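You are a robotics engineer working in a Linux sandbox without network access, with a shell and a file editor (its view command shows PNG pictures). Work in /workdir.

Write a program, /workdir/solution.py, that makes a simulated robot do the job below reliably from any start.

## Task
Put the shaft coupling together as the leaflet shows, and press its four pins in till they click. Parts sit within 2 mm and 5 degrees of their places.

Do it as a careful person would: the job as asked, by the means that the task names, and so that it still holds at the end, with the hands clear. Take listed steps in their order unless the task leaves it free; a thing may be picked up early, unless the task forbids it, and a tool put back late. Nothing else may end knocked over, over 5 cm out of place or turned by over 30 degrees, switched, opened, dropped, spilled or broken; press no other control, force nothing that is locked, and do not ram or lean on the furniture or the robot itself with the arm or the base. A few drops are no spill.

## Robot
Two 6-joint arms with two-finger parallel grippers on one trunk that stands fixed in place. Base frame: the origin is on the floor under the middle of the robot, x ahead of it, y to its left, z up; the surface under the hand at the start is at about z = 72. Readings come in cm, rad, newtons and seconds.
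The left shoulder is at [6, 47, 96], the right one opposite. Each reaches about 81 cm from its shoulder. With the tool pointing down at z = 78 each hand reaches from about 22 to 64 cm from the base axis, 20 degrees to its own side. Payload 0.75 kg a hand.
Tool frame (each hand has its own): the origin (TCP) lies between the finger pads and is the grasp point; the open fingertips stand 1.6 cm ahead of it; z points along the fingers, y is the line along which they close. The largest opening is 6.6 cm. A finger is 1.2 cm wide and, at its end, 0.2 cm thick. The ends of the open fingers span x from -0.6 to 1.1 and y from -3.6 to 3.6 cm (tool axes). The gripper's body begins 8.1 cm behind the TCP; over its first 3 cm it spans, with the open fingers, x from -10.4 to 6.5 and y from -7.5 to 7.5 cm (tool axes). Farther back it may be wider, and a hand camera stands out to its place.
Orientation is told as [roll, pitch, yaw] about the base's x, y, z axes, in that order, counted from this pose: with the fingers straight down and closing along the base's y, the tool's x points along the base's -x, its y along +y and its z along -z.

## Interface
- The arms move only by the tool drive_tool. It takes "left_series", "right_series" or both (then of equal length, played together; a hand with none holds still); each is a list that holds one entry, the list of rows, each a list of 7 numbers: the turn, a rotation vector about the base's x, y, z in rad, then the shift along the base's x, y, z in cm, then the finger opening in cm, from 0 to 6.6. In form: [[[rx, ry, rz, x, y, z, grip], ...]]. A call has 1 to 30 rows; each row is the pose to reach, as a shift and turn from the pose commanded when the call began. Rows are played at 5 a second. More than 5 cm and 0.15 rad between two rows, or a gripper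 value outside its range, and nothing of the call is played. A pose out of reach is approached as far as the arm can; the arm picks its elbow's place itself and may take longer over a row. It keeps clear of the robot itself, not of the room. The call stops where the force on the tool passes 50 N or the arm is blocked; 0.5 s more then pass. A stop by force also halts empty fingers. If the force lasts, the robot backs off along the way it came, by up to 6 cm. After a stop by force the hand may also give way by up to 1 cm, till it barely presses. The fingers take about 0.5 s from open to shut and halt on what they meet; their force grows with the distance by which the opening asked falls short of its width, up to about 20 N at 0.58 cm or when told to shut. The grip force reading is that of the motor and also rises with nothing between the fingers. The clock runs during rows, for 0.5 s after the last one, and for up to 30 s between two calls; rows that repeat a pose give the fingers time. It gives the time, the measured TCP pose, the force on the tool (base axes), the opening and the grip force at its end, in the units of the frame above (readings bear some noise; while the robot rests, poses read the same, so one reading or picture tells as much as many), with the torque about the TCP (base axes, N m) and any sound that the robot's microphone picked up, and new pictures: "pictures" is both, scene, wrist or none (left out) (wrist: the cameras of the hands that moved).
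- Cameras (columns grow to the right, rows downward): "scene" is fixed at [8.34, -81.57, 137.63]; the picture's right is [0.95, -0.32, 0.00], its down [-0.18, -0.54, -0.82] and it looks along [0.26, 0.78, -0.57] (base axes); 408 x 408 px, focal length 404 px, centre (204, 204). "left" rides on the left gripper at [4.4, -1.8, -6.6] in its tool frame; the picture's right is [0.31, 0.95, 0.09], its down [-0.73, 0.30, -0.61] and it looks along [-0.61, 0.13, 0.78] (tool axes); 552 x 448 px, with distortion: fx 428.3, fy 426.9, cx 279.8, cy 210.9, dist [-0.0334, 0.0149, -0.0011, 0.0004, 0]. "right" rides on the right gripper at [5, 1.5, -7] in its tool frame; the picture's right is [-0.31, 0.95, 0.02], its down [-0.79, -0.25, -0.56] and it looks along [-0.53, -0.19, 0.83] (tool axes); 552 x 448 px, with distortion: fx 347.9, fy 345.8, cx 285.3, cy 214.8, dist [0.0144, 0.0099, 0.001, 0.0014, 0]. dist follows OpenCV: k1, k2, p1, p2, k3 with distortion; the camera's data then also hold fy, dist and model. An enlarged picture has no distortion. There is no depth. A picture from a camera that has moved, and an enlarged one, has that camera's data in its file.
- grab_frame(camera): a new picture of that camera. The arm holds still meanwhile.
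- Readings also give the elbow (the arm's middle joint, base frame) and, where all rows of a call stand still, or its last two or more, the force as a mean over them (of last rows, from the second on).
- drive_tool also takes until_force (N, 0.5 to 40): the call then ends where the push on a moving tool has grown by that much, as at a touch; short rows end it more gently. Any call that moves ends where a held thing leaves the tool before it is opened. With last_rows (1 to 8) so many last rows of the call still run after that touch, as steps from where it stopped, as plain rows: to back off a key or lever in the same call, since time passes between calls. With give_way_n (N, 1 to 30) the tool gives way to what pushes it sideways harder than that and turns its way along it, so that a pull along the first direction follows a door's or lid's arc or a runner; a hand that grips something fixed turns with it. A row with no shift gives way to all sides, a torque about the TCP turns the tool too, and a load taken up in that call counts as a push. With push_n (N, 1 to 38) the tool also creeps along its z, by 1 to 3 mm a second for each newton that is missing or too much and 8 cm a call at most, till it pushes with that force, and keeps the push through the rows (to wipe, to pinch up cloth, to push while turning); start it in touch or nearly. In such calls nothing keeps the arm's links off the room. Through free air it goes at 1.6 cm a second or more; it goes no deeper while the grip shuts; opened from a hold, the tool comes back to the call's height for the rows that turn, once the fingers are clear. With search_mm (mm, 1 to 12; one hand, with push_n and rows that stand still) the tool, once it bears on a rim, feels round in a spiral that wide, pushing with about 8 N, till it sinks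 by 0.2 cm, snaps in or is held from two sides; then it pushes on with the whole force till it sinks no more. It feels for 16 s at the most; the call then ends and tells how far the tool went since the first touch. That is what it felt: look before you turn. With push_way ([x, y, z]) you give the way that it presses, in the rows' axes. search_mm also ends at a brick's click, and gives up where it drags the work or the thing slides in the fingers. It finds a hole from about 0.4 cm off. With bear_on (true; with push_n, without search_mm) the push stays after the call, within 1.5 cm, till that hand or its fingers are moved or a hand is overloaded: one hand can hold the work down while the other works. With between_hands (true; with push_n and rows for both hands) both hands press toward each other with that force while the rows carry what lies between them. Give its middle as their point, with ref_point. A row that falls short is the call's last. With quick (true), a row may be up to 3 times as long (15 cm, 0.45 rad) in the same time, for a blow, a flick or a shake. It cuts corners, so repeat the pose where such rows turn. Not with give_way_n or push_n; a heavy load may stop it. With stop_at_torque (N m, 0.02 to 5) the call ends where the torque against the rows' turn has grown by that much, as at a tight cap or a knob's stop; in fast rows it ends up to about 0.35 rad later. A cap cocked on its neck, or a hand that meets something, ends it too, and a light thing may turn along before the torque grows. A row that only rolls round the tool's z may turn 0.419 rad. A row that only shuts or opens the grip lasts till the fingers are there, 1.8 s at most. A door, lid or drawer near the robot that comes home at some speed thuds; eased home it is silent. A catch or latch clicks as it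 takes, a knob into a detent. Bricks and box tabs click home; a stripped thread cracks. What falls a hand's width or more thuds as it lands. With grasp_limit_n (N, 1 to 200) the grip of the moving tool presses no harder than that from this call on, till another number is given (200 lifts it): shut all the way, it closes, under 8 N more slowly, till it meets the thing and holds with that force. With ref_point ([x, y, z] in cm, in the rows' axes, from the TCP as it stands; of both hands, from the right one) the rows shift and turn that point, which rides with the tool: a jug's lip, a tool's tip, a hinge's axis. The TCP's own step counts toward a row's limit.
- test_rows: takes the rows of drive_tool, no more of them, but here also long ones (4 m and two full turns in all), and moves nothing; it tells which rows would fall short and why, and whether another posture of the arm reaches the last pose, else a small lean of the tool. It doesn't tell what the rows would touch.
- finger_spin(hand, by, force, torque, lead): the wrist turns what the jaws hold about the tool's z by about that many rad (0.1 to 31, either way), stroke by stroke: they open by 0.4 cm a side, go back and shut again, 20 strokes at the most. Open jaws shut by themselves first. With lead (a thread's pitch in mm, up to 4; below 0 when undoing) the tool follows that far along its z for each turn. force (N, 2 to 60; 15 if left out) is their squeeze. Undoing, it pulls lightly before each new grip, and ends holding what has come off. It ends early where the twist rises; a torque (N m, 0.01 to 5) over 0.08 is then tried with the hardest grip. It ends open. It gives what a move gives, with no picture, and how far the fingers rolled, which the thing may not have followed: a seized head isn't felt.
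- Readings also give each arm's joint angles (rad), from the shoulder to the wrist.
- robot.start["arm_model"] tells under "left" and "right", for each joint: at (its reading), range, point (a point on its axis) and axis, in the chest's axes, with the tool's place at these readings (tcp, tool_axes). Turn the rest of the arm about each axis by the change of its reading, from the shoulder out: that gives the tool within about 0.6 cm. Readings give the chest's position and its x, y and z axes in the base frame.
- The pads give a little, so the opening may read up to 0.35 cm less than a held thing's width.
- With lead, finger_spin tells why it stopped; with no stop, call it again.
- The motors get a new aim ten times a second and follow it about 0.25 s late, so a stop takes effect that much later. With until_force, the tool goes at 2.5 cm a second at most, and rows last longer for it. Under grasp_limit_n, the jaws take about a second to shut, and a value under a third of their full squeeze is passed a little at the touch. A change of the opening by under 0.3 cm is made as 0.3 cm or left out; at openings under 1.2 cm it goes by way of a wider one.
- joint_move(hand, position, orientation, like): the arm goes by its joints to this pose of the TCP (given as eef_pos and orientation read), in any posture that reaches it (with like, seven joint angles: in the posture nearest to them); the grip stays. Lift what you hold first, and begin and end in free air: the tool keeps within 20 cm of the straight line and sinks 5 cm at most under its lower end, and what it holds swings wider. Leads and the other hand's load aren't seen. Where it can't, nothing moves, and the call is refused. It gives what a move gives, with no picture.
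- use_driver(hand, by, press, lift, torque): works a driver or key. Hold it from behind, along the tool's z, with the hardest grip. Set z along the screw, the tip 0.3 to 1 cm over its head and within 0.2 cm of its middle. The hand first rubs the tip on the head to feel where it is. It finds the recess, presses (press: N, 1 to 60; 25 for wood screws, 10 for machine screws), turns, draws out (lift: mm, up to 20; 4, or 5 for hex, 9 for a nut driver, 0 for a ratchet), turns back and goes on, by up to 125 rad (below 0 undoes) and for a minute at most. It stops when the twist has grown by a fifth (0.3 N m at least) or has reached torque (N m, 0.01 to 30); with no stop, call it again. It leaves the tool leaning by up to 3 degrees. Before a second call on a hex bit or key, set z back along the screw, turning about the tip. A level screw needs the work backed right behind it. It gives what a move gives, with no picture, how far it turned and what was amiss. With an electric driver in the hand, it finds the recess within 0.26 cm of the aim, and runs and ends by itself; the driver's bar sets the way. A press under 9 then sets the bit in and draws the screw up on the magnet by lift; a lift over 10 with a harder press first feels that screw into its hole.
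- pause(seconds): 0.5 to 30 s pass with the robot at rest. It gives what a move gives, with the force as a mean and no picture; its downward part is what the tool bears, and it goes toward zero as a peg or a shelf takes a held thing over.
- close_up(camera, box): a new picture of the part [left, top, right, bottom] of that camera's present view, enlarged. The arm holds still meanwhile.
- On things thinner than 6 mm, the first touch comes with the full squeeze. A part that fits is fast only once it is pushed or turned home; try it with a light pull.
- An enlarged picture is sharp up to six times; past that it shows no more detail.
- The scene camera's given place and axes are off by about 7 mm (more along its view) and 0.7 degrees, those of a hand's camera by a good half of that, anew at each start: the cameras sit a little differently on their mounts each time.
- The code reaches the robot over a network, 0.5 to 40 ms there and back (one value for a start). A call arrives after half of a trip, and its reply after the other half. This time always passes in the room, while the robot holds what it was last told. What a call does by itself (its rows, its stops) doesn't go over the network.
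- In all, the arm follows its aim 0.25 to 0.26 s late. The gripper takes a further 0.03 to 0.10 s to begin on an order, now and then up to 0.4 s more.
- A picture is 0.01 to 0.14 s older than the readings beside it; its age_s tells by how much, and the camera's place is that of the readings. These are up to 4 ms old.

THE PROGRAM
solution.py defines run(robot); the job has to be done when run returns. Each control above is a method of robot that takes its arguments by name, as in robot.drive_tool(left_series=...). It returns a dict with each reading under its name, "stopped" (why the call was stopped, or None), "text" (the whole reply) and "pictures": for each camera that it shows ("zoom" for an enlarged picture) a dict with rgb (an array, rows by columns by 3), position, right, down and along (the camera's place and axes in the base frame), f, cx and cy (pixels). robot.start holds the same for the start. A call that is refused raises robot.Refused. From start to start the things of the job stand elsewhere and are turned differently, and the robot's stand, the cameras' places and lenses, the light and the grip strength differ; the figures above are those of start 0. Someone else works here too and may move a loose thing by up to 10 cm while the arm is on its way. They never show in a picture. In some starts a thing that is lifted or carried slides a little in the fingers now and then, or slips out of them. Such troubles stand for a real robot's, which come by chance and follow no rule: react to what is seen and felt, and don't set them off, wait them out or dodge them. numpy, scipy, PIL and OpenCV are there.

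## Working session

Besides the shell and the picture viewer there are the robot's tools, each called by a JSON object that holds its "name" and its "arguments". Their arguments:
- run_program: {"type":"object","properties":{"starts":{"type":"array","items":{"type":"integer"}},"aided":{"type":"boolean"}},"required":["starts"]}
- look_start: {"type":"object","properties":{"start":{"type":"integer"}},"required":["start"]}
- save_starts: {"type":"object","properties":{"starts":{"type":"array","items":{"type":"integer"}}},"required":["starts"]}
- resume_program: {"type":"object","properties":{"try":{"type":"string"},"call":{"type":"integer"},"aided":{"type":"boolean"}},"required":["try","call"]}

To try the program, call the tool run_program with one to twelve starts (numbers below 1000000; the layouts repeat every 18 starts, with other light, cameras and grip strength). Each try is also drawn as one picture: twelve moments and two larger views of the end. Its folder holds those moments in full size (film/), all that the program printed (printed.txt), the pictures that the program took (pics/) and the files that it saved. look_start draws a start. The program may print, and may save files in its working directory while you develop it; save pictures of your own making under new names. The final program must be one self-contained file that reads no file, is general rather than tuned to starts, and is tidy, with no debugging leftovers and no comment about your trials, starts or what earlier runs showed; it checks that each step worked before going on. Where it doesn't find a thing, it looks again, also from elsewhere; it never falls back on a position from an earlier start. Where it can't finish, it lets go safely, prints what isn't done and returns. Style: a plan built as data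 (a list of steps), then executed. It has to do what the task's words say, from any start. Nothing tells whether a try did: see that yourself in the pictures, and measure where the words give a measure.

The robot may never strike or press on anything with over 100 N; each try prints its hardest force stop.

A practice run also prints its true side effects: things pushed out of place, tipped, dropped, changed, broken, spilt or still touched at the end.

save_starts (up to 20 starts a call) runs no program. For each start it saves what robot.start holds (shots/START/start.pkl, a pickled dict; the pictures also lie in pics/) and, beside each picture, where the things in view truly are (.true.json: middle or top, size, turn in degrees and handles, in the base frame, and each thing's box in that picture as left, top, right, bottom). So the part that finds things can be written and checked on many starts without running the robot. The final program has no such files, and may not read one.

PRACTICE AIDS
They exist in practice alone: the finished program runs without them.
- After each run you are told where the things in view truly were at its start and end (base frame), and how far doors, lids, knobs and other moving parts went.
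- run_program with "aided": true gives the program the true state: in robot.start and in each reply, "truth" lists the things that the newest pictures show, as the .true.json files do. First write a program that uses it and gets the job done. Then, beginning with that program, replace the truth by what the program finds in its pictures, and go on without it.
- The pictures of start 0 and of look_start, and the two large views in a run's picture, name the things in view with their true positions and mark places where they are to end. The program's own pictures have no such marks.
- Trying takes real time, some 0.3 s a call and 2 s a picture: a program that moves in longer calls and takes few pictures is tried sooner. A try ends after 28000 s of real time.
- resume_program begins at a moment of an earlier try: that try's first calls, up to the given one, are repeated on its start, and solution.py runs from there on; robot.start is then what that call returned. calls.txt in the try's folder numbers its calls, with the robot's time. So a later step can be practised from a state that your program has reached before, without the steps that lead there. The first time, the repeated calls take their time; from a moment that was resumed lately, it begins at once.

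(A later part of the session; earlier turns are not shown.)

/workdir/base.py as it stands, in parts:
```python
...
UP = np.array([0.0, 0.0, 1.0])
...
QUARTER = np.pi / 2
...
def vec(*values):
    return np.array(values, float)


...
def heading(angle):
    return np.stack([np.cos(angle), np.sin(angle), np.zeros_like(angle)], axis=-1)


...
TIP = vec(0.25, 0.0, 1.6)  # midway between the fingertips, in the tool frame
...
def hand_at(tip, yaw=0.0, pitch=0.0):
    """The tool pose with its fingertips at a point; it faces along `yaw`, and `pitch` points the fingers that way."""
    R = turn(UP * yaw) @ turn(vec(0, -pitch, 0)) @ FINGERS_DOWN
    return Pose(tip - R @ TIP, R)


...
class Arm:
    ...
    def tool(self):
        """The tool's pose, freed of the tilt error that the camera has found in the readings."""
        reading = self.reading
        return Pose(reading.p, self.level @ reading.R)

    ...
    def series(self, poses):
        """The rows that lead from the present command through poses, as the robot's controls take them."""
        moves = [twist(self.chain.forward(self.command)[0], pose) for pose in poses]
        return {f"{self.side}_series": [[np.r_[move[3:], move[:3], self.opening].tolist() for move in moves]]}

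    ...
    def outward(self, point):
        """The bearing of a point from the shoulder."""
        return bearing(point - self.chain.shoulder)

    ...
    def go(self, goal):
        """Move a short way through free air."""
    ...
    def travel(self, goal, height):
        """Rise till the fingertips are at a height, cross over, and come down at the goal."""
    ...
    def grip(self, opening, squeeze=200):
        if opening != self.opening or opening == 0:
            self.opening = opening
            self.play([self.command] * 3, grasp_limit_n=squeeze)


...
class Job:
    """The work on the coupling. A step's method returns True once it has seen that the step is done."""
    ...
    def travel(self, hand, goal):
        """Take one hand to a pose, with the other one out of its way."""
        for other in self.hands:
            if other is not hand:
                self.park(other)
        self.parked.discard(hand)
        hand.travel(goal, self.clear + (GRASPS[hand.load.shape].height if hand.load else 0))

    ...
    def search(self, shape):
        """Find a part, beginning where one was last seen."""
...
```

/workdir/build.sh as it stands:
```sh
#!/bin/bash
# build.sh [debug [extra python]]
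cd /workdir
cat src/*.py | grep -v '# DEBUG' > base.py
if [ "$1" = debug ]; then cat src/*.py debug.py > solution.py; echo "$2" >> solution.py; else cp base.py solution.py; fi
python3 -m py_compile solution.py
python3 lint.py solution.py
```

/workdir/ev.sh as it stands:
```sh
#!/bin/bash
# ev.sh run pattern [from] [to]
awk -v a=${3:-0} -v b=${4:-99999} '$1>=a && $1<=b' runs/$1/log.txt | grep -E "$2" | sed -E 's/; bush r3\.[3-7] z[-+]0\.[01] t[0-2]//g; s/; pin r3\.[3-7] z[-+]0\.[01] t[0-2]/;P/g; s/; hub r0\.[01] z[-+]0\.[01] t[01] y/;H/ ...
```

{"name": "run_program", "arguments": {"starts": [26,11,1,2,5,7], "aided": true}}

```text
start 26: the program ran to its end; ended at 779 s after 785 calls; force stops 0; side effects: none; picture: runs/027_start26/film.png
truly, at the start (base frame, cm): coupling half middle [42.1, -4.8, 75.9], turned -20.0 degrees; coupling hub middle [36.6, -24.9, 74.5], turned 24.0 degrees; rubber bush middle [26.2, -18.5, 73.4], turned -156.0 degrees; rubber bush middle [25.1, -22.1, 73.4], turned 48.0 degrees; rubber bush middle [22.5, -28.9, 73.4], turned 145.0 degrees; rubber bush middle [24.2, -33.4, 73.4], turned 178.0 degrees; coupling pin middle [30.9, 22.6, 74.5], turned -112.0 degrees; coupling pin middle [32.0, 13.6, 74.5], turned 110.0 degrees; coupling pin middle [37.6, 23.3, 74.5], turned -170.0 degrees; coupling pin middle [40.5, 16.7, 74.5], turned -85.0 degrees; coupling bush tray middle [30.4, -26.5, 72.8], turned -93.0 degrees; coupling pin tray middle [35.9, 18.6, 73.1], turned -83.0 degrees; flapped carton near flap middle [59.0, -3.7, 82.4], turned to 178.3 degrees (shut 0.0, open 186.0); shaft coupling leaflet middle [60.2, -36.6, 85.4], turned -97.0 degrees
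truly, at the end (base frame, cm): coupling half middle [34.9, 0.1, 75.9], turned -25.0 degrees; coupling hub middle [34.9, 0.1, 78.9], turned 65.0 degrees; rubber bush middle [33.7, 3.4, 76.0], turned -89.0 degrees; coupling pin middle [38.1, 1.3, 77.3], turned -75.0 degrees; coupling pin middle [33.6, 3.4, 77.3], turned 105.0 degrees; coupling pin middle [36.1, -3.2, 77.4], turned 171.0 degrees; coupling bush tray middle [30.4, -26.5, 72.8], turned -93.0 degrees; shaft coupling leaflet middle [60.2, -36.6, 85.4], turned -97.0 degrees; coupling pin tray middle [35.9, 18.6, 73.1], turned -83.0 degrees; steel sleeve middle [66.6, 53.4, 92.6], turned -33.0 degrees; steel sleeve middle [67.3, 55.8, 91.5], turned -38.0 degrees; steel sleeve middle [61.6, 25.8, 77.5], turned 75.0 degrees; steel sleeve middle [67.3, 35.8, 79.0], turned 70.0 degrees; steel sleeve middle [66.4, 62.2, 92.7], turned -79.0 degrees; steel sleeve middle [67.5, 61.0, 94.6], turned 61.0 degrees; steel sleeve middle [65.3, 29.5, 77.2], turned -110.0 degrees
truly, parts that move: flapped carton near flap turns from 0 (shut) to 186 (open) degrees: 178.3 at the start, 178.3 to 178.3 on the way, 178.3 at the end; flapped carton right flap turns from 0 (shut) to 178 (open) degrees: 168.1 at the start, 168.1 to 168.1 on the way, 168.1 at the end; flapped carton left flap turns from 0 (shut) to 130 (open) degrees: 114.4 at the start, 114.4 to 114.4 on the way, 114.4 at the end
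clicks 4 time 779.4
T half[34.9, 0.1, 75.9]/-25/0; hub r0.0 z-0.1 t0 y0; bush r3.5 z-0.1 t0; bush r3.5 z-0.1 t0; bush r3.5 z-0.1 t0; bush r3.5 z-0.1 t0; pin r3.4 z-0.1 t0; pin r3.5 z-0.1 t0; pin r3.5 z+0.0 t0; pin r3.5 z-0.1 t0
calls 785 real 1268 cpu 20

start 11: the program ran to its end; ended at 752 s after 715 calls; force stops 0; side effects: none; picture: runs/027_start11/film.png
truly, at the start (base frame, cm): coupling half middle [35.1, -3.5, 75.5], turned 151.0 degrees; coupling hub middle [39.8, -23.4, 74.1], turned -50.0 degrees; rubber bush middle [28.8, -13.5, 73.0], turned 8.0 degrees; rubber bush middle [30.6, -20.3, 73.0], turned 91.0 degrees; rubber bush middle [29.1, -25.5, 73.0], turned -124.0 degrees; rubber bush middle [31.8, -30.7, 73.0], turned 48.0 degrees; coupling pin middle [22.9, 24.2, 74.1], turned -90.0 degrees; coupling pin middle [24.5, 14.9, 74.1], turned -154.0 degrees; coupling pin middle [31.9, 27.4, 74.1], turned -38.0 degrees; coupling pin middle [32.9, 15.9, 74.1], turned 78.0 degrees; flapped carton near flap middle [57.7, 6.6, 81.1], turned to 186.0 degrees (shut 0.0, open 186.0); steel sleeve middle [48.6, 30.3, 77.1], turned 99.0 degrees; steel sleeve middle [54.1, 28.6, 78.3], turned 94.0 degrees; coupling pin tray middle [28.0, 22.4, 72.7], turned -83.0 degrees; rusty steel sleeve middle [56.9, 30.4, 81.0], turned -111.0 degrees; steel sleeve middle [55.0, 35.0, 80.8], turned -125.0 degrees
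truly, at the end (base frame, cm): coupling half middle [33.3, -1.6, 75.5], turned 152.0 degrees; coupling hub middle [33.3, -1.6, 78.6], turned -27.0 degrees; coupling pin middle [36.7, -0.6, 77.0], turned -79.0 degrees; coupling pin middle [32.2, 1.7, 78.1], turned 148.0 degrees; coupling pin middle [34.4, -5.0, 77.0], turned -54.0 degrees; coupling pin middle [30.0, -2.7, 77.0], turned 115.0 degrees; steel sleeve middle [50.5, 35.1, 76.8], turned -86.0 degrees; steel sleeve middle [55.0, 35.0, 80.8], turned -125.0 degrees; steel sleeve middle [54.5, 35.9, 78.6], turned 12.0 degrees; steel sleeve middle [53.9, 31.7, 78.4], turned 40.0 degrees; coupling pin tray middle [28.0, 22.5, 72.7], turned -83.0 degrees; coupling bush tray middle [35.7, -22.2, 72.4], turned -83.0 degrees; steel sleeve middle [54.9, 37.8, 76.8], turned 8.0 degrees; rusty steel sleeve middle [56.9, 30.4, 81.0], turned -111.0 degrees; steel sleeve middle [54.1, 28.6, 78.3], turned 94.0 degrees; steel sleeve middle [58.8, 38.7, 79.8], turned -62.0 degrees
truly, parts that move: flapped carton near flap turns from 0 (shut) to 186 (open) degrees: 186 at the start, 186 to 186 on the way, 186 at the end
set pin 2 into the hub: stopped in row 5 (left hand): the held thing left the tool; the commanded pose is now the measured one
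clicks 3 time 752.4
T half[33.3, -1.6, 75.5]/152/0; hub r0.0 z-0.0 t0 y1; bush r3.5 z+0.0 t0; bush r3.6 z+0.0 t0; bush r3.4 z+0.0 t0; bush r3.5 z+0.0 t0; pin r3.5 z+0.0 t0; pin r3.5 z+1.1 t4; pin r3.6 z+0.0 t1; pin r3.5 z+0.0 t0
calls 715 real 1243 cpu 21

start 1: the program ran to its end; ended at 793 s after 704 calls; force stops 0; side effects: none; picture: runs/027_start1/film.png
truly, at the start (base frame, cm): coupling half middle [45.5, 3.8, 76.8], turned 149.0 degrees; coupling hub middle [46.3, -18.5, 75.3], turned -132.0 degrees; rubber bush middle [33.2, -12.2, 74.2], turned -73.0 degrees; rubber bush middle [35.3, -16.8, 74.2], turned -8.0 degrees; rubber bush middle [35.6, -21.9, 74.2], turned -97.0 degrees; rubber bush middle [35.3, -25.7, 74.2], turned -62.0 degrees; coupling pin middle [36.5, 28.9, 75.3], turned 140.0 degrees; coupling pin middle [38.6, 20.2, 75.3], turned 86.0 degrees; coupling pin middle [42.5, 34.2, 75.3], turned -115.0 degrees; coupling pin middle [47.7, 22.6, 75.3], turned 110.0 degrees; coupling bush tray middle [40.0, -19.4, 73.6], turned -88.0 degrees; coupling pin tray middle [41.0, 28.0, 73.9], turned -74.0 degrees; flapped carton near flap middle [61.5, 12.3, 83.0], turned to 180.6 degrees (shut 0.0, open 186.0); shaft coupling leaflet middle [66.0, -21.5, 86.2], turned -85.0 degrees; steel sleeve middle [67.3, 34.0, 79.6], turned 82.0 degrees; rusty steel sleeve middle [70.4, 35.2, 82.2], turned -123.0 degrees
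truly, at the end (base frame, cm): coupling half middle [34.6, 0.4, 76.8], turned 144.0 degrees; coupling hub middle [34.5, 0.3, 79.8], turned -127.0 degrees; rubber bush middle [34.1, 3.8, 76.9], turned -38.0 degrees; coupling pin middle [38.0, 0.9, 78.2], turned 149.0 degrees; coupling pin middle [34.0, 3.8, 78.2], turned 68.0 degrees; coupling pin middle [35.1, -3.1, 78.2], turned -157.0 degrees; coupling pin middle [31.1, -0.2, 78.2], turned 124.0 degrees; coupling pin tray middle [41.0, 28.0, 73.9], turned -74.0 degrees; coupling bush tray middle [40.0, -19.4, 73.6], turned -88.0 degrees; steel sleeve middle [65.7, 47.7, 79.9], turned 82.0 degrees; steel sleeve middle [67.3, 45.5, 80.5], turned 29.0 degrees; steel sleeve middle [67.3, 34.0, 79.6], turned 82.0 degrees; steel sleeve middle [67.8, 37.1, 79.6], turned 28.0 degrees; steel sleeve middle [69.5, 40.0, 82.0], turned -136.0 degrees; shaft coupling leaflet middle [66.0, -21.5, 86.2], turned -85.0 degrees; steel sleeve middle [69.2, 41.0, 79.8], turned 0.0 degrees
truly, parts that move: flapped carton near flap turns from 0 (shut) to 186 (open) degrees: 180.6 at the start, 180.6 to 180.6 on the way, 180.6 at the end; flapped carton left flap turns from 0 (shut) to 130 (open) degrees: 130 at the start, 130 to 130 on the way, 130 at the end; flapped carton right flap turns from 0 (shut) to 178 (open) degrees: 178 at the start, 178 to 178 on the way, 178 at the end
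set bush 4 into the coupling half: the bush is not where it was
clicks 4 time 793.5
T half[34.6, 0.4, 76.8]/144/0; hub r0.1 z-0.1 t0 y-1; bush r3.5 z-0.1 t0; bush r3.6 z-0.1 t0; bush r3.4 z-0.1 t0; bush r3.4 z-0.1 t0; pin r3.4 z-0.1 t0; pin r3.5 z-0.1 t0; pin r3.5 z-0.1 t1; pin r3.6 z-0.1 t0
calls 704 real 1191 cpu 19

start 2: the program ran to its end; ended at 731 s after 676 calls; force stops 0; side effects: none; picture: runs/027_start2/film.png
truly, at the start (base frame, cm): coupling half middle [35.0, -6.2, 75.0], turned -180.0 degrees; coupling hub middle [27.4, -25.7, 73.6], turned -25.0 degrees; rubber bush middle [35.8, -37.0, 72.5], turned 136.0 degrees; rubber bush middle [37.9, -29.4, 72.5], turned -169.0 degrees; rubber bush middle [36.3, -23.4, 72.5], turned 100.0 degrees; rubber bush middle [35.5, -19.2, 72.5], turned 178.0 degrees; coupling pin middle [34.3, 18.9, 73.6], turned 48.0 degrees; coupling pin middle [36.0, 25.7, 73.6], turned 147.0 degrees; coupling pin middle [27.6, 17.1, 73.6], turned 62.0 degrees; coupling pin middle [31.8, 27.1, 73.6], turned -143.0 degrees; flapped carton near flap middle [59.5, 1.3, 82.9], turned to 166.7 degrees (shut 0.0, open 186.0); coupling pin tray middle [33.2, 22.8, 72.2], turned 78.0 degrees; coupling bush tray middle [31.3, -28.3, 71.9], turned 89.0 degrees; shaft coupling leaflet middle [62.1, -31.5, 84.5], turned -89.0 degrees; steel sleeve middle [65.6, 27.8, 77.8], turned 87.0 degrees; flapped carton left flap middle [75.1, 9.6, 84.3], turned to 121.5 degrees (shut 0.0, open 130.0)
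truly, at the end (base frame, cm): coupling half middle [32.7, -2.1, 75.0], turned 174.0 degrees; coupling hub middle [32.7, -2.1, 78.1], turned -6.0 degrees; coupling pin middle [30.6, 0.6, 76.5], turned 37.0 degrees; coupling pin middle [30.0, -4.3, 76.5], turned 78.0 degrees; coupling pin middle [35.5, 0.0, 76.5], turned 4.0 degrees; coupling pin middle [34.9, -4.9, 76.5], turned -164.0 degrees; coupling bush tray middle [31.3, -28.3, 71.9], turned 89.0 degrees; coupling pin tray middle [33.2, 22.8, 72.2], turned 78.0 degrees; shaft coupling leaflet middle [62.1, -31.5, 84.5], turned -89.0 degrees; steel sleeve middle [62.7, 41.3, 78.2], turned 87.0 degrees; steel sleeve middle [64.5, 39.2, 78.7], turned 34.0 degrees; steel sleeve middle [67.2, 34.0, 80.3], turned -131.0 degrees; steel sleeve middle [66.9, 35.0, 78.0], turned 5.0 degrees; steel sleeve middle [63.5, 66.5, 93.7], turned 64.0 degrees; steel sleeve middle [62.3, 67.6, 91.8], turned -75.0 degrees; rusty steel sleeve middle [68.6, 29.2, 80.5], turned -117.0 degrees
truly, parts that move: flapped carton near flap turns from 0 (shut) to 186 (open) degrees: 166.7 at the start, 166.7 to 166.7 on the way, 166.7 at the end; flapped carton left flap turns from 0 (shut) to 130 (open) degrees: 121.5 at the start, 121.5 to 121.5 on the way, 121.5 at the end
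clicks 4 time 731.5
T half[32.7, -2.1, 75.0]/174/0; hub r0.0 z-0.0 t0 y0; bush r3.6 z+0.0 t0; bush r3.6 z+0.0 t0; bush r3.5 z+0.0 t0; bush r3.5 z+0.0 t0; pin r3.4 z+0.0 t0; pin r3.5 z+0.0 t0; pin r3.5 z+0.0 t0; pin r3.6 z+0.0 t0
calls 676 real 1144 cpu 20

start 5: the program ran to its end; ended at 795 s after 700 calls; force stops 0; side effects: none; picture: runs/027_start5/film.png
truly, at the start (base frame, cm): coupling half middle [54.7, -7.8, 75.7], turned 102.0 degrees; coupling hub middle [50.8, 14.1, 74.3], turned 50.0 degrees; rubber bush middle [43.3, 21.6, 73.2], turned -156.0 degrees; rubber bush middle [39.0, 17.0, 73.2], turned -159.0 degrees; rubber bush middle [39.8, 9.9, 73.2], turned 106.0 degrees; rubber bush middle [37.7, 7.0, 73.2], turned -106.0 degrees; coupling pin middle [39.3, -23.3, 74.3], turned 81.0 degrees; coupling pin middle [43.0, -31.1, 74.3], turned 59.0 degrees; coupling pin middle [50.2, -25.5, 74.3], turned 162.0 degrees; coupling pin middle [52.8, -30.2, 74.3], turned 108.0 degrees; coupling pin tray middle [46.1, -28.0, 72.9], turned -84.0 degrees; coupling bush tray middle [47.1, 14.4, 72.6], turned -98.0 degrees
truly, at the end (base frame, cm): coupling half middle [35.4, -3.4, 75.7], turned 97.0 degrees; coupling hub middle [35.4, -3.4, 78.8], turned 7.0 degrees; rubber bush middle [38.2, -5.5, 75.9], turned -177.0 degrees; rubber bush middle [33.3, -6.2, 75.9], turned 157.0 degrees; rubber bush middle [32.6, -1.3, 75.9], turned -114.0 degrees; coupling pin middle [33.3, -6.2, 77.2], turned 102.0 degrees; coupling pin middle [37.5, -0.6, 77.2], turned 92.0 degrees; coupling pin middle [38.2, -5.5, 77.2], turned 131.0 degrees; coupling pin middle [32.6, -1.3, 77.2], turned -155.0 degrees; coupling pin tray middle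 [46.1, -28.0, 72.9], turned -84.0 degrees; coupling bush tray middle [47.1, 14.4, 72.6], turned -98.0 degrees
truly, parts that move: flapped carton near flap turns from 0 (shut) to 186 (open) degrees: 173.5 at the start, 173.5 to 173.5 on the way, 173.5 at the end
clicks 4 time 794.9
T half[35.4, -3.4, 75.7]/97/0; hub r0.0 z-0.0 t0 y0; bush r3.5 z+0.0 t0; bush r3.5 z+0.0 t1; bush r3.5 z+0.0 t1; bush r3.5 z+0.0 t0; pin r3.5 z+0.0 t0; pin r3.5 z+0.0 t0; pin r3.5 z+0.0 t0; pin r3.5 z+0.0 t0
calls 700 real 1173 cpu 18

start 7: the program ran to its end; ended at 754 s after 686 calls; force stops 0; side effects: none; picture: runs/027_start7/film.png
truly, at the start (base frame, cm): coupling half middle [45.1, -5.2, 76.0], turned 52.0 degrees; coupling hub middle [42.2, 20.2, 74.5], turned 5.0 degrees; rubber bush middle [31.4, 30.4, 73.4], turned -138.0 degrees; rubber bush middle [32.7, 23.5, 73.4], turned -154.0 degrees; rubber bush middle [31.4, 19.5, 73.4], turned 148.0 degrees; rubber bush middle [31.0, 12.4, 73.4], turned 21.0 degrees; coupling pin middle [32.0, -25.5, 74.5], turned 122.0 degrees; coupling pin middle [33.7, -35.5, 74.5], turned -118.0 degrees; coupling pin middle [39.8, -25.7, 74.5], turned 110.0 degrees; coupling pin middle [40.0, -33.7, 74.5], turned -47.0 degrees; coupling bush tray middle [37.0, 20.2, 72.8], turned -100.0 degrees; coupling pin tray middle [36.1, -31.8, 73.1], turned -89.0 degrees; flapped carton near flap middle [61.8, -3.0, 82.4], turned to 178.6 degrees (shut 0.0, open 186.0); shaft coupling leaflet middle [63.5, -36.4, 85.4], turned -92.0 degrees
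truly, at the end (base frame, cm): coupling half middle [36.3, -0.3, 76.0], turned 54.0 degrees; coupling hub middle [36.3, -0.3, 79.0], turned -36.0 degrees; rubber bush middle [35.7, 3.2, 76.1], turned 19.0 degrees; coupling pin middle [36.8, -3.7, 77.4], turned 149.0 degrees; coupling pin middle [39.7, 0.3, 77.4], turned -112.0 degrees; coupling pin middle [32.8, -0.8, 77.4], turned 116.0 degrees; coupling pin middle [35.7, 3.2, 77.4], turned 1.0 degrees; coupling pin tray middle [36.1, -31.8, 73.1], turned -89.0 degrees; coupling bush tray middle [37.0, 20.2, 72.8], turned -100.0 degrees; shaft coupling leaflet middle [63.5, -36.4, 85.4], turned -92.0 degrees; steel sleeve middle [67.6, 62.1, 94.7], turned 63.0 degrees
truly, parts that move: flapped carton near flap turns from 0 (shut) to 186 (open) degrees: 178.6 at the start, 178.6 to 178.6 on the way, 178.6 at the end; flapped carton left flap turns from 0 (shut) to 130 (open) degrees: 116.8 at the start, 116.8 to 116.8 on the way, 116.8 at the end
clicks 4 time 753.7
T half[36.3, -0.3, 76.0]/54/0; hub r0.0 z-0.1 t0 y0; bush r3.5 z-0.1 t0; bush r3.6 z-0.1 t0; bush r3.4 z-0.1 t0; bush r3.6 z-0.1 t0; pin r3.4 z-0.1 t0; pin r3.5 z-0.1 t0; pin r3.5 z-0.1 t0; pin r3.6 z-0.1 t0
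calls 686 real 1112 cpu 19
```

```bash
cd /workdir && ./ev.sh 027_start11 "pressed|SETBACK|took pin|spot pin" 300; N=$(grep -n "pressed" runs/027_start11/log.txt | grep "z+1.[01]" | tail -4 | head -1); ./ev.sh 027_start11 "press|spot|settle" 600 720 | sed -E 's/ F \[[^]]*\]//' | cut -c1-130 | head -60
```

```text
308 pressed 1 0.00 [-0.02 -0.05 -0.32] 0 T 33.3,-1.7/152/0; bush r3.5 z+0.5 t0; bush r3.4 z+0.5 t1
328 pressed 2 0.00 [0.03 0.05 -0.3] 0 T 33.3,-1.7/152/0; bush r3.4 z+0.5 t1
350 pressed 3 0.00 [0.04 -0. -0.36] 0 T 33.3,-1.6/152/0
404 spot pin 0.80 [31.99 27.57 72.64] off [-0.28 -0.06 0.28] lean [0.94 0.47]
408 spot pin 0.75 [32.01 27.96 72.22] off [0.23 -0.04 -0.35] lean [-0.8 0.32]
413 spot pin 0.77 [32. 27.85 72.22] off [0.06 0.07 -0.01] lean [0.34 0.78]
418 took pin 1.45 [0.37 0.03 5.03] [-0.04 -0. -1.]
449 spot pin 0.15 [48.95 46.65 70.33] off [1.53 2.21 -2.03] lean [1.05 0.82]
450 spot pin 0.22 [49.58 47.21 74.28] off [-0.89 0.72 1.92] lean [1.63 -1.04]
451 spot pin 0.87 [23.12 23.86 72.67] off [0.03 0.07 0.31] lean [0.66 -0.03]
455 spot pin 0.87 [22.99 24.91 72.29] off [-0.14 0.75 -0.32] lean [-0.76 0.78]
461 spot pin 0.77 [23.01 24.9 72.27] off [0.2 0.16 -0.02] lean [-0.75 0.15]
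466 took pin 1.49 [0.29 -0.04 5.02] [0. 0. -1.]
468 SETBACK stopped in row 5 (left hand): the held thing left the tool; the commanded pose is now the measured one T 33.3,-1.6/152/0;H0; pin r3.6 z+1.1 t1
478 spot pin 0.91 [23.28 24.73 72.9] off [-0.01 0.05 0.54] lean [-1.2 0.89]
482 spot pin 0.85 [23.01 24.87 72.28] off [0.12 0.67 -0.65] lean [0.98 -0.08]
488 spot pin 0.77 [23.25 25.17 72.28] off [0.23 0.08 0.01] lean [-0.56 0.07]
493 took pin 1.45 [0.2 -0.06 5.04] [0. 0. -1.]
529 spot pin 0.84 [32.99 16.78 72.79] off [-0.49 0.16 0.43] lean [-0.27 -0.16]
533 spot pin 0.86 [33.03 16.34 72.34] off [-0.03 -0.31 -0.5] lean [0.57 0.65]
538 spot pin 0.84 [32.87 16.44 72.33] off [-0.01 -0.03 0.02] lean [-0.3 0.26]
543 took pin 1.45 [0.31 0.02 5.12] [-0. 0. -1.]
571 spot pin 0.92 [24.45 15.25 72.8] off [-0.05 0.02 0.44] lean [0.24 -0.68]
575 spot pin 0.86 [24.79 15.66 72.4] off [0.04 0.31 -0.36] lean [-0.52 1.21]
581 spot pin 0.79 [24.62 15.66 72.38] off [0.11 0.11 -0.02] lean [-0.67 -0.01]
586 took pin 1.49 [0.25 0.08 5.1] [0. -0. -1.]
641 pressed 0 0.00 [0.05 -0.1 -0.06] 1 T 33.3,-1.6/152/0;H0;P; pin r3.5 z+1.1 t3; pin r3.5 z+1.1 t1; pin r3.6 z+1.2 t1
661 pressed 1 0.00 [0.26 -0.13 -0.66] 0 T 33.3,-1.6/152/0;H0;P; pin r3.5 z+1.1 t5; pin r3.5 z+1.1 t1; pin r3.6 z+1.2 t1
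688 pressed 2 0.00 [0.04 -0.05 -0.03] 1 T 33.3,-1.6/152/0;H1;P; pin r3.5 z+1.1 t4; pin r3.5 z+1.1 t1;P
713 pressed 3 0.00 [-0.18 -0.2 0.01] 1 T 33.3,-1.6/152/0;H1;P; pin r3.5 z+1.1 t4;P;P
606 ===== press the pins in till they click
614 spot hub 0.59 [33.42 -1.6 76.61] off [-0. -0.71 -0.4] lean [-0.02 -0.12]
620 spot hub 0.62 [33.46 -1.55 76.59] off [0.02 0.06 -0.03] lean [0.11 0.01]
623 spot hub 0.65 [33.41 -1.4 76.6] off [-0.05 0.14 0.01] lean [-0.04 0.04]
629 press 3.00 [-0. -0.09 2.01] T 33.3,-1.6/152/0;H0; pin r3.4 z+1.1 t1; pin r3.5 z+1.1 t3; pin r3.5 z+1.1 t1; pin r3.6 z+1.2 t1
630 press 3.00 [-0.1 -0.22 1.5] T 33.3,-1.6/152/0;H0; pin r3.4 z+1.1 t1; pin r3.5 z+1.1 t3; pin r3.5 z+1.1 t1; pin r3.6 z+1.2 t1
631 press 3.00 [0.03 -0.03 1.45] T 33.3,-1.6/152/0;H0; pin r3.5 z+1.1 t1; pin r3.5 z+1.1 t3; pin r3.6 z+1.1 t1; pin r3.6 z+1.2 t1
632 press 7.00 [0.05 0.04 1.43] T 33.3,-1.6/152/0;H0; pin r3.5 z+1.1 t2; pin r3.5 z+1.1 t3; pin r3.6 z+1.1 t1; pin r3.6 z+1.2 t1
633 press 11.00 [-0.08 0.02 1.38] T 33.3,-1.6/152/0;H0; pin r3.4 z+1.0 t2; pin r3.5 z+1.1 t3; pin r3.6 z+1.1 t1; pin r3.6 z+1.2 t1
634 press 15.00 [-0.1 0.07 1.36] T 33.3,-1.6/152/0;H0; pin r3.4 z+1.0 t3; pin r3.5 z+1.1 t3; pin r3.6 z+1.1 t1; pin r3.6 z+1.2 t1
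635 press 17.50 [-0.13 0.09 1.33] T 33.3,-1.6/152/0;H0; pin r3.5 z+1.0 t4; pin r3.5 z+1.1 t3; pin r3.6 z+1.1 t1; pin r3.6 z+1.2 t1
636 press 20.00 [-0.15 0.11 1.3] T 33.3,-1.6/152/0;H0; pin r3.5 z+0.9 t5; pin r3.5 z+1.1 t3; pin r3.6 z+1.1 t1; pin r3.6 z+1.2 t1
637 press 22.50 [-0.16 0.13 1.28] T 33.3,-1.6/152/0;H0; pin r3.5 z+0.9 t5; pin r3.5 z+1.1 t3; pin r3.6 z+1.1 t1; pin r3.6 z+1.2 t1
638 press 25.00 [-0.16 0.13 1.25] T 33.3,-1.6/152/0;H0; pin r3.5 z+0.9 t5; pin r3.5 z+1.1 t3; pin r3.6 z+1.1 t1; pin r3.6 z+1.2 t1
639 press 27.50 [0.05 -0.1 0.34] T 33.3,-1.6/152/0;H0;P; pin r3.5 z+1.1 t3; pin r3.6 z+1.1 t1; pin r3.6 z+1.2 t1
641 pressed 0 0.00 [0.05 -0.1 -0.06] 1 T 33.3,-1.6/152/0;H0;P; pin r3.5 z+1.1 t3; pin r3.5 z+1.1 t1; pin r3.6 z+1.2 t1
647 spot hub 0.62 [33.34 -1.59 76.55] off [-0.07 -0.19 -0.06] lean [-0.39 0.13]
650 spot hub 0.62 [33.22 -1.62 76.62] off [-0.11 0.02 0.06] lean [0.05 0.]
654 press 3.00 [-0.2 -0.32 1.53] T 33.3,-1.6/152/0;H0;P; pin r3.5 z+1.1 t3; pin r3.5 z+1.1 t1; pin r3.6 z+1.2 t1
655 press 3.00 [-0.1 -0.14 0.95] T 33.3,-1.6/152/0;H0;P; pin r3.5 z+1.1 t3; pin r3.5 z+1.1 t1; pin r3.6 z+1.2 t1
656 press 3.00 [0.03 -0.32 0.25] T 33.3,-1.6/152/0;H0;P; pin r3.6 z+1.1 t4; pin r3.5 z+1.1 t1; pin r3.6 z+1.2 t1
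657 press 3.00 [0.1 -0.17 0.17] T 33.3,-1.6/152/0;H0;P; pin r3.6 z+1.1 t4; pin r3.5 z+1.1 t1; pin r3.6 z+1.2 t1
658 press 7.00 [0.17 -0.09 0.05] T 33.3,-1.6/152/0;H0;P; pin r3.6 z+1.1 t4; pin r3.5 z+1.1 t1; pin r3.6 z+1.2 t1
659 press 11.00 [0.26 -0.13 -0.26] T 33.3,-1.6/152/0;H0;P; pin r3.6 z+1.1 t5; pin r3.5 z+1.1 t1; pin r3.6 z+1.2 t1
661 pressed 1 0.00 [0.26 -0.13 -0.66] 0 T 33.3,-1.6/152/0;H0;P; pin r3.5 z+1.1 t5; pin r3.5 z+1.1 t1; pin r3.6 z+1.2 t1
668 spot hub 0.67 [33.41 -1.81 76.56] off [0.19 -0.2 -0.05] lean [0.45 -0.4]
671 spot hub 0.68 [33.52 -1.78 76.58] off [0.07 -0.03 0.] lean [-0.08 0.05]
676 press 3.00 [0.03 0.11 1.78] T 33.3,-1.6/152/0;H0;P; pin r3.5 z+1.1 t5; pin r3.5 z+1.1 t1; pin r3.6 z+1.2 t1
677 press 3.00 [-0.07 0.06 1.55] T 33.3,-1.6/152/0;H0;P; pin r3.5 z+1.1 t5; pin r3.5 z+1.1 t1; pin r3.6 z+1.2 t1
678 press 3.00 [-0.02 0.1 1.51] T 33.3,-1.6/152/0;H0;P; pin r3.5 z+1.1 t5; pin r3.5 z+1.1 t1; pin r3.4 z+1.1 t2
679 press 7.00 [-0.05 0.12 1.48] T 33.3,-1.6/152/0;H0;P; pin r3.5 z+1.1 t5; pin r3.5 z+1.1 t1; pin r3.4 z+1.1 t2
680 press 11.00 [-0.05 0.16 1.47] T 33.3,-1.6/152/0;H0;P; pin r3.5 z+1.1 t5; pin r3.5 z+1.1 t1; pin r3.5 z+1.1 t3
681 press 15.00 [-0.05 0.14 1.38] T 33.3,-1.6/152/0;H0;P; pin r3.5 z+1.1 t5; pin r3.5 z+1.1 t1; pin r3.5 z+1.0 t3
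682 press 17.50 [-0.07 0.21 1.37] T 33.3,-1.6/152/0;H0;P; pin r3.5 z+1.1 t5; pin r3.5 z+1.1 t1; pin r3.5 z+1.0 t4
683 press 20.00 [-0.08 0.23 1.34] T 33.3,-1.6/152/0;H0;P; pin r3.5 z+1.1 t5; pin r3.5 z+1.1 t2; pin r3.5 z+0.9 t5
684 press 22.50 [-0.08 0.24 1.32] T 33.3,-1.6/152/0;H0;P; pin r3.5 z+1.1 t5; pin r3.5 z+1.1 t2; pin r3.5 z+0.9 t5
685 press 25.00 [-0.07 0.27 1.28] T 33.3,-1.6/152/0;H0;P; pin r3.5 z+1.1 t4; pin r3.5 z+1.1 t2; pin r3.5 z+0.9 t5
686 press 27.50 [0.04 -0.05 0.37] T 33.3,-1.6/152/0;H1;P; pin r3.5 z+1.1 t4; pin r3.4 z+1.1 t2;P
688 pressed 2 0.00 [0.04 -0.05 -0.03] 1 T 33.3,-1.6/152/0;H1;P; pin r3.5 z+1.1 t4; pin r3.5 z+1.1 t1;P
694 spot hub 0.62 [33.53 -1.59 76.6] off [0.02 0.2 0.02] lean [-0.44 0.1]
697 spot hub 0.63 [33.55 -1.58 76.57] off [0.03 0.06 -0.01] lean [-0.2 0.12]
703 press 3.00 [-0.16 -0.07 1.62] T 33.3,-1.6/152/0;H1;P; pin r3.5 z+1.1 t4; pin r3.5 z+1.1 t1;P
704 press 3.00 [-0.11 -0.05 1.52] T 33.3,-1.6/152/0;H1;P; pin r3.5 z+1.1 t4; pin r3.5 z+1.1 t2;P
705 press 7.00 [-0.06 0.01 1.5] T 33.3,-1.6/152/0;H1;P; pin r3.5 z+1.1 t4; pin r3.5 z+1.0 t4;P
706 press 11.00 [-0.09 -0.02 1.45] T 33.3,-1.6/152/0;H1;P; pin r3.5 z+1.1 t4; pin r3.5 z+1.0 t3;P
707 press 15.00 [-0.1 -0.03 1.41] T 33.3,-1.6/152/0;H1;P; pin r3.5 z+1.1 t4; pin r3.5 z+1.0 t3;P
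708 press 17.50 [-0.08 -0. 1.39] T 33.3,-1.6/152/0;H1;P; pin r3.5 z+1.1 t4; pin r3.5 z+0.9 t3;P
709 press 20.00 [-0.12 -0. 1.32] T 33.3,-1.6/152/0;H1;P; pin r3.5 z+1.1 t4; pin r3.5 z+0.9 t3;P
710 press 22.50 [-0.15 -0.04 1.27] T 33.3,-1.6/152/0;H1;P; pin r3.5 z+1.1 t4; pin r3.4 z+0.8 t3;P
711 press 25.00 [-0.18 -0.2 0.41] T 33.3,-1.6/152/0;H1;P; pin r3.5 z+1.1 t4;P;P
713 pressed 3 0.00 [-0.18 -0.2 0.01] 1 T 33.3,-1.6/152/0;H1;P; pin r3.5 z+1.1 t4;P;P
```

```bash
cd /workdir && cat > x1.py <<'EOF'
def run(robot):
    import re
    job = Job(robot)
    hand = job.hands[0]
    job.travel(hand, hand_at(vec(12, 5, 104), -1.3))
    def first_short(hand, poses):
        r = robot.test_rows(**hand.series(poses))
        m = re.search(r"rows? (\d+)", r["text"])
        return (int(m.group(1)) - 1, re.search(r"\(row \d+: (.*?);", r["text"]).group(1)[-12:]) if m else (-1, "none")
    hand.grip(3.3)
    out = []
    for pitch in (-90, -75, -60, -45, -30, 0, 30, 45, 60, 75, 90):
        zs = np.arange(97.5, 82.6, -0.5)
        y = 5 - 21 * np.sin(np.radians(pitch))
        k, why = first_short(hand, [hand_at(vec(8, y, z), -QUARTER, np.radians(pitch)) for z in zs])
        out.append(f"{pitch}:{zs[k]} {why}")
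    print(*out, sep=" | ")
    giver, taker = job.hands
    spot = vec(34, 0, 93)
    yaw = giver.outward(spot)
    job.travel(giver, hand_at(spot, yaw))
    giver.grip(1.3)
    for _ in range(3): giver.go(hand_at(spot + 0.3 * heading(yaw), yaw, QUARTER))
    print(giver.joints, giver.tool(TIP), giver.tool.axis)
    taker.grip(3.3)
    for dy in (0, 45, 90, 120):
        taker.travel(hand_at(spot + UP * 10, yaw + np.radians(dy)), 100)
        zs = np.arange(8, -0.8, -0.3)
        for pitch in (0, 0.2):
            k, why = first_short(taker, [hand_at(spot + UP * z, yaw + np.radians(dy), pitch) for z in zs])
            print(dy, pitch, round(zs[k], 1), why)
        if dy == 90: robot.grab_frame(camera="scene"); robot.grab_frame(camera="right"); robot.close_up(camera="scene", box=[130, 0, 300, 170])
EOF
./build.sh debug "$(cat x1.py)"
```

```text
(no output)
```

{"name": "run_program", "arguments": {"starts": [5], "aided": true}}

```text
start 5: the program ran to its end; ended at 36 s after 45 calls; force stops 0; side effects: none; picture: runs/028_start5/film.png
truly, at the start (base frame, cm): coupling half middle [54.7, -7.8, 75.7], turned 102.0 degrees; coupling hub middle [50.8, 14.1, 74.3], turned 50.0 degrees; rubber bush middle [43.3, 21.6, 73.2], turned -156.0 degrees; rubber bush middle [39.0, 17.0, 73.2], turned -159.0 degrees; rubber bush middle [39.8, 9.9, 73.2], turned 106.0 degrees; rubber bush middle [37.7, 7.0, 73.2], turned -106.0 degrees; coupling pin middle [39.3, -23.3, 74.3], turned 81.0 degrees; coupling pin middle [43.0, -31.1, 74.3], turned 59.0 degrees; coupling pin middle [50.2, -25.5, 74.3], turned 162.0 degrees; coupling pin middle [52.8, -30.2, 74.3], turned 108.0 degrees; coupling pin tray middle [46.1, -28.0, 72.9], turned -84.0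 degrees; coupling bush tray middle [47.1, 14.4, 72.6], turned -98.0 degrees
truly, at the end (base frame, cm): coupling half middle [54.7, -7.8, 75.7], turned 102.0 degrees; coupling hub middle [50.8, 14.1, 74.3], turned 50.0 degrees; rubber bush middle [43.3, 21.6, 73.2], turned -156.0 degrees; rubber bush middle [39.0, 17.0, 73.2], turned -159.0 degrees; rubber bush middle [39.8, 9.9, 73.2], turned 106.0 degrees; rubber bush middle [37.7, 7.0, 73.2], turned -106.0 degrees; coupling pin middle [39.3, -23.3, 74.3], turned 81.0 degrees; coupling pin middle [43.0, -31.1, 74.3], turned 59.0 degrees; coupling pin middle [50.2, -25.5, 74.3], turned 162.0 degrees; coupling pin middle [52.8, -30.2, 74.3], turned 108.0 degrees; coupling bush tray middle [47.1, 14.4, 72.6], turned -98.0 degrees; coupling pin tray middle [46.1, -28.0, 72.9], turned -84.0 degrees; flapped carton near flap middle [71.8, 0.9, 82.8], turned to 173.5 degrees (shut 0.0, open 186.0)
truly, parts that move: flapped carton near flap turns from 0 (shut) to 186 (open) degrees: 173.5 at the start, 173.5 to 173.5 on the way, 173.5 at the end
-90:97.5 he shoulder) | -75:97.5 he shoulder) | -60:87.0 robot's body | -45:83.5 robot's body | -30:83.5 robot's body | 0:83.0 robot's body | 30:83.5 robot's body | 45:83.5 robot's body | 60:97.5 this posture | 75:97.5 this posture | 90:89.5 robot's body
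[ 1.03  0.49  2.16 -0.   -1.08  0.  ] [34.11 -0.3  92.92] [ 0.51 -0.86 -0.  ]
0 0 -0.7 none
0 0.2 8.0 is stretched
45 0 8.0 is stretched
45 0.2 -0.7 none
90 0 8.0 is stretched
90 0.2 -0.7 none
120 0 8.0 is stretched
120 0.2 -0.7 none
```

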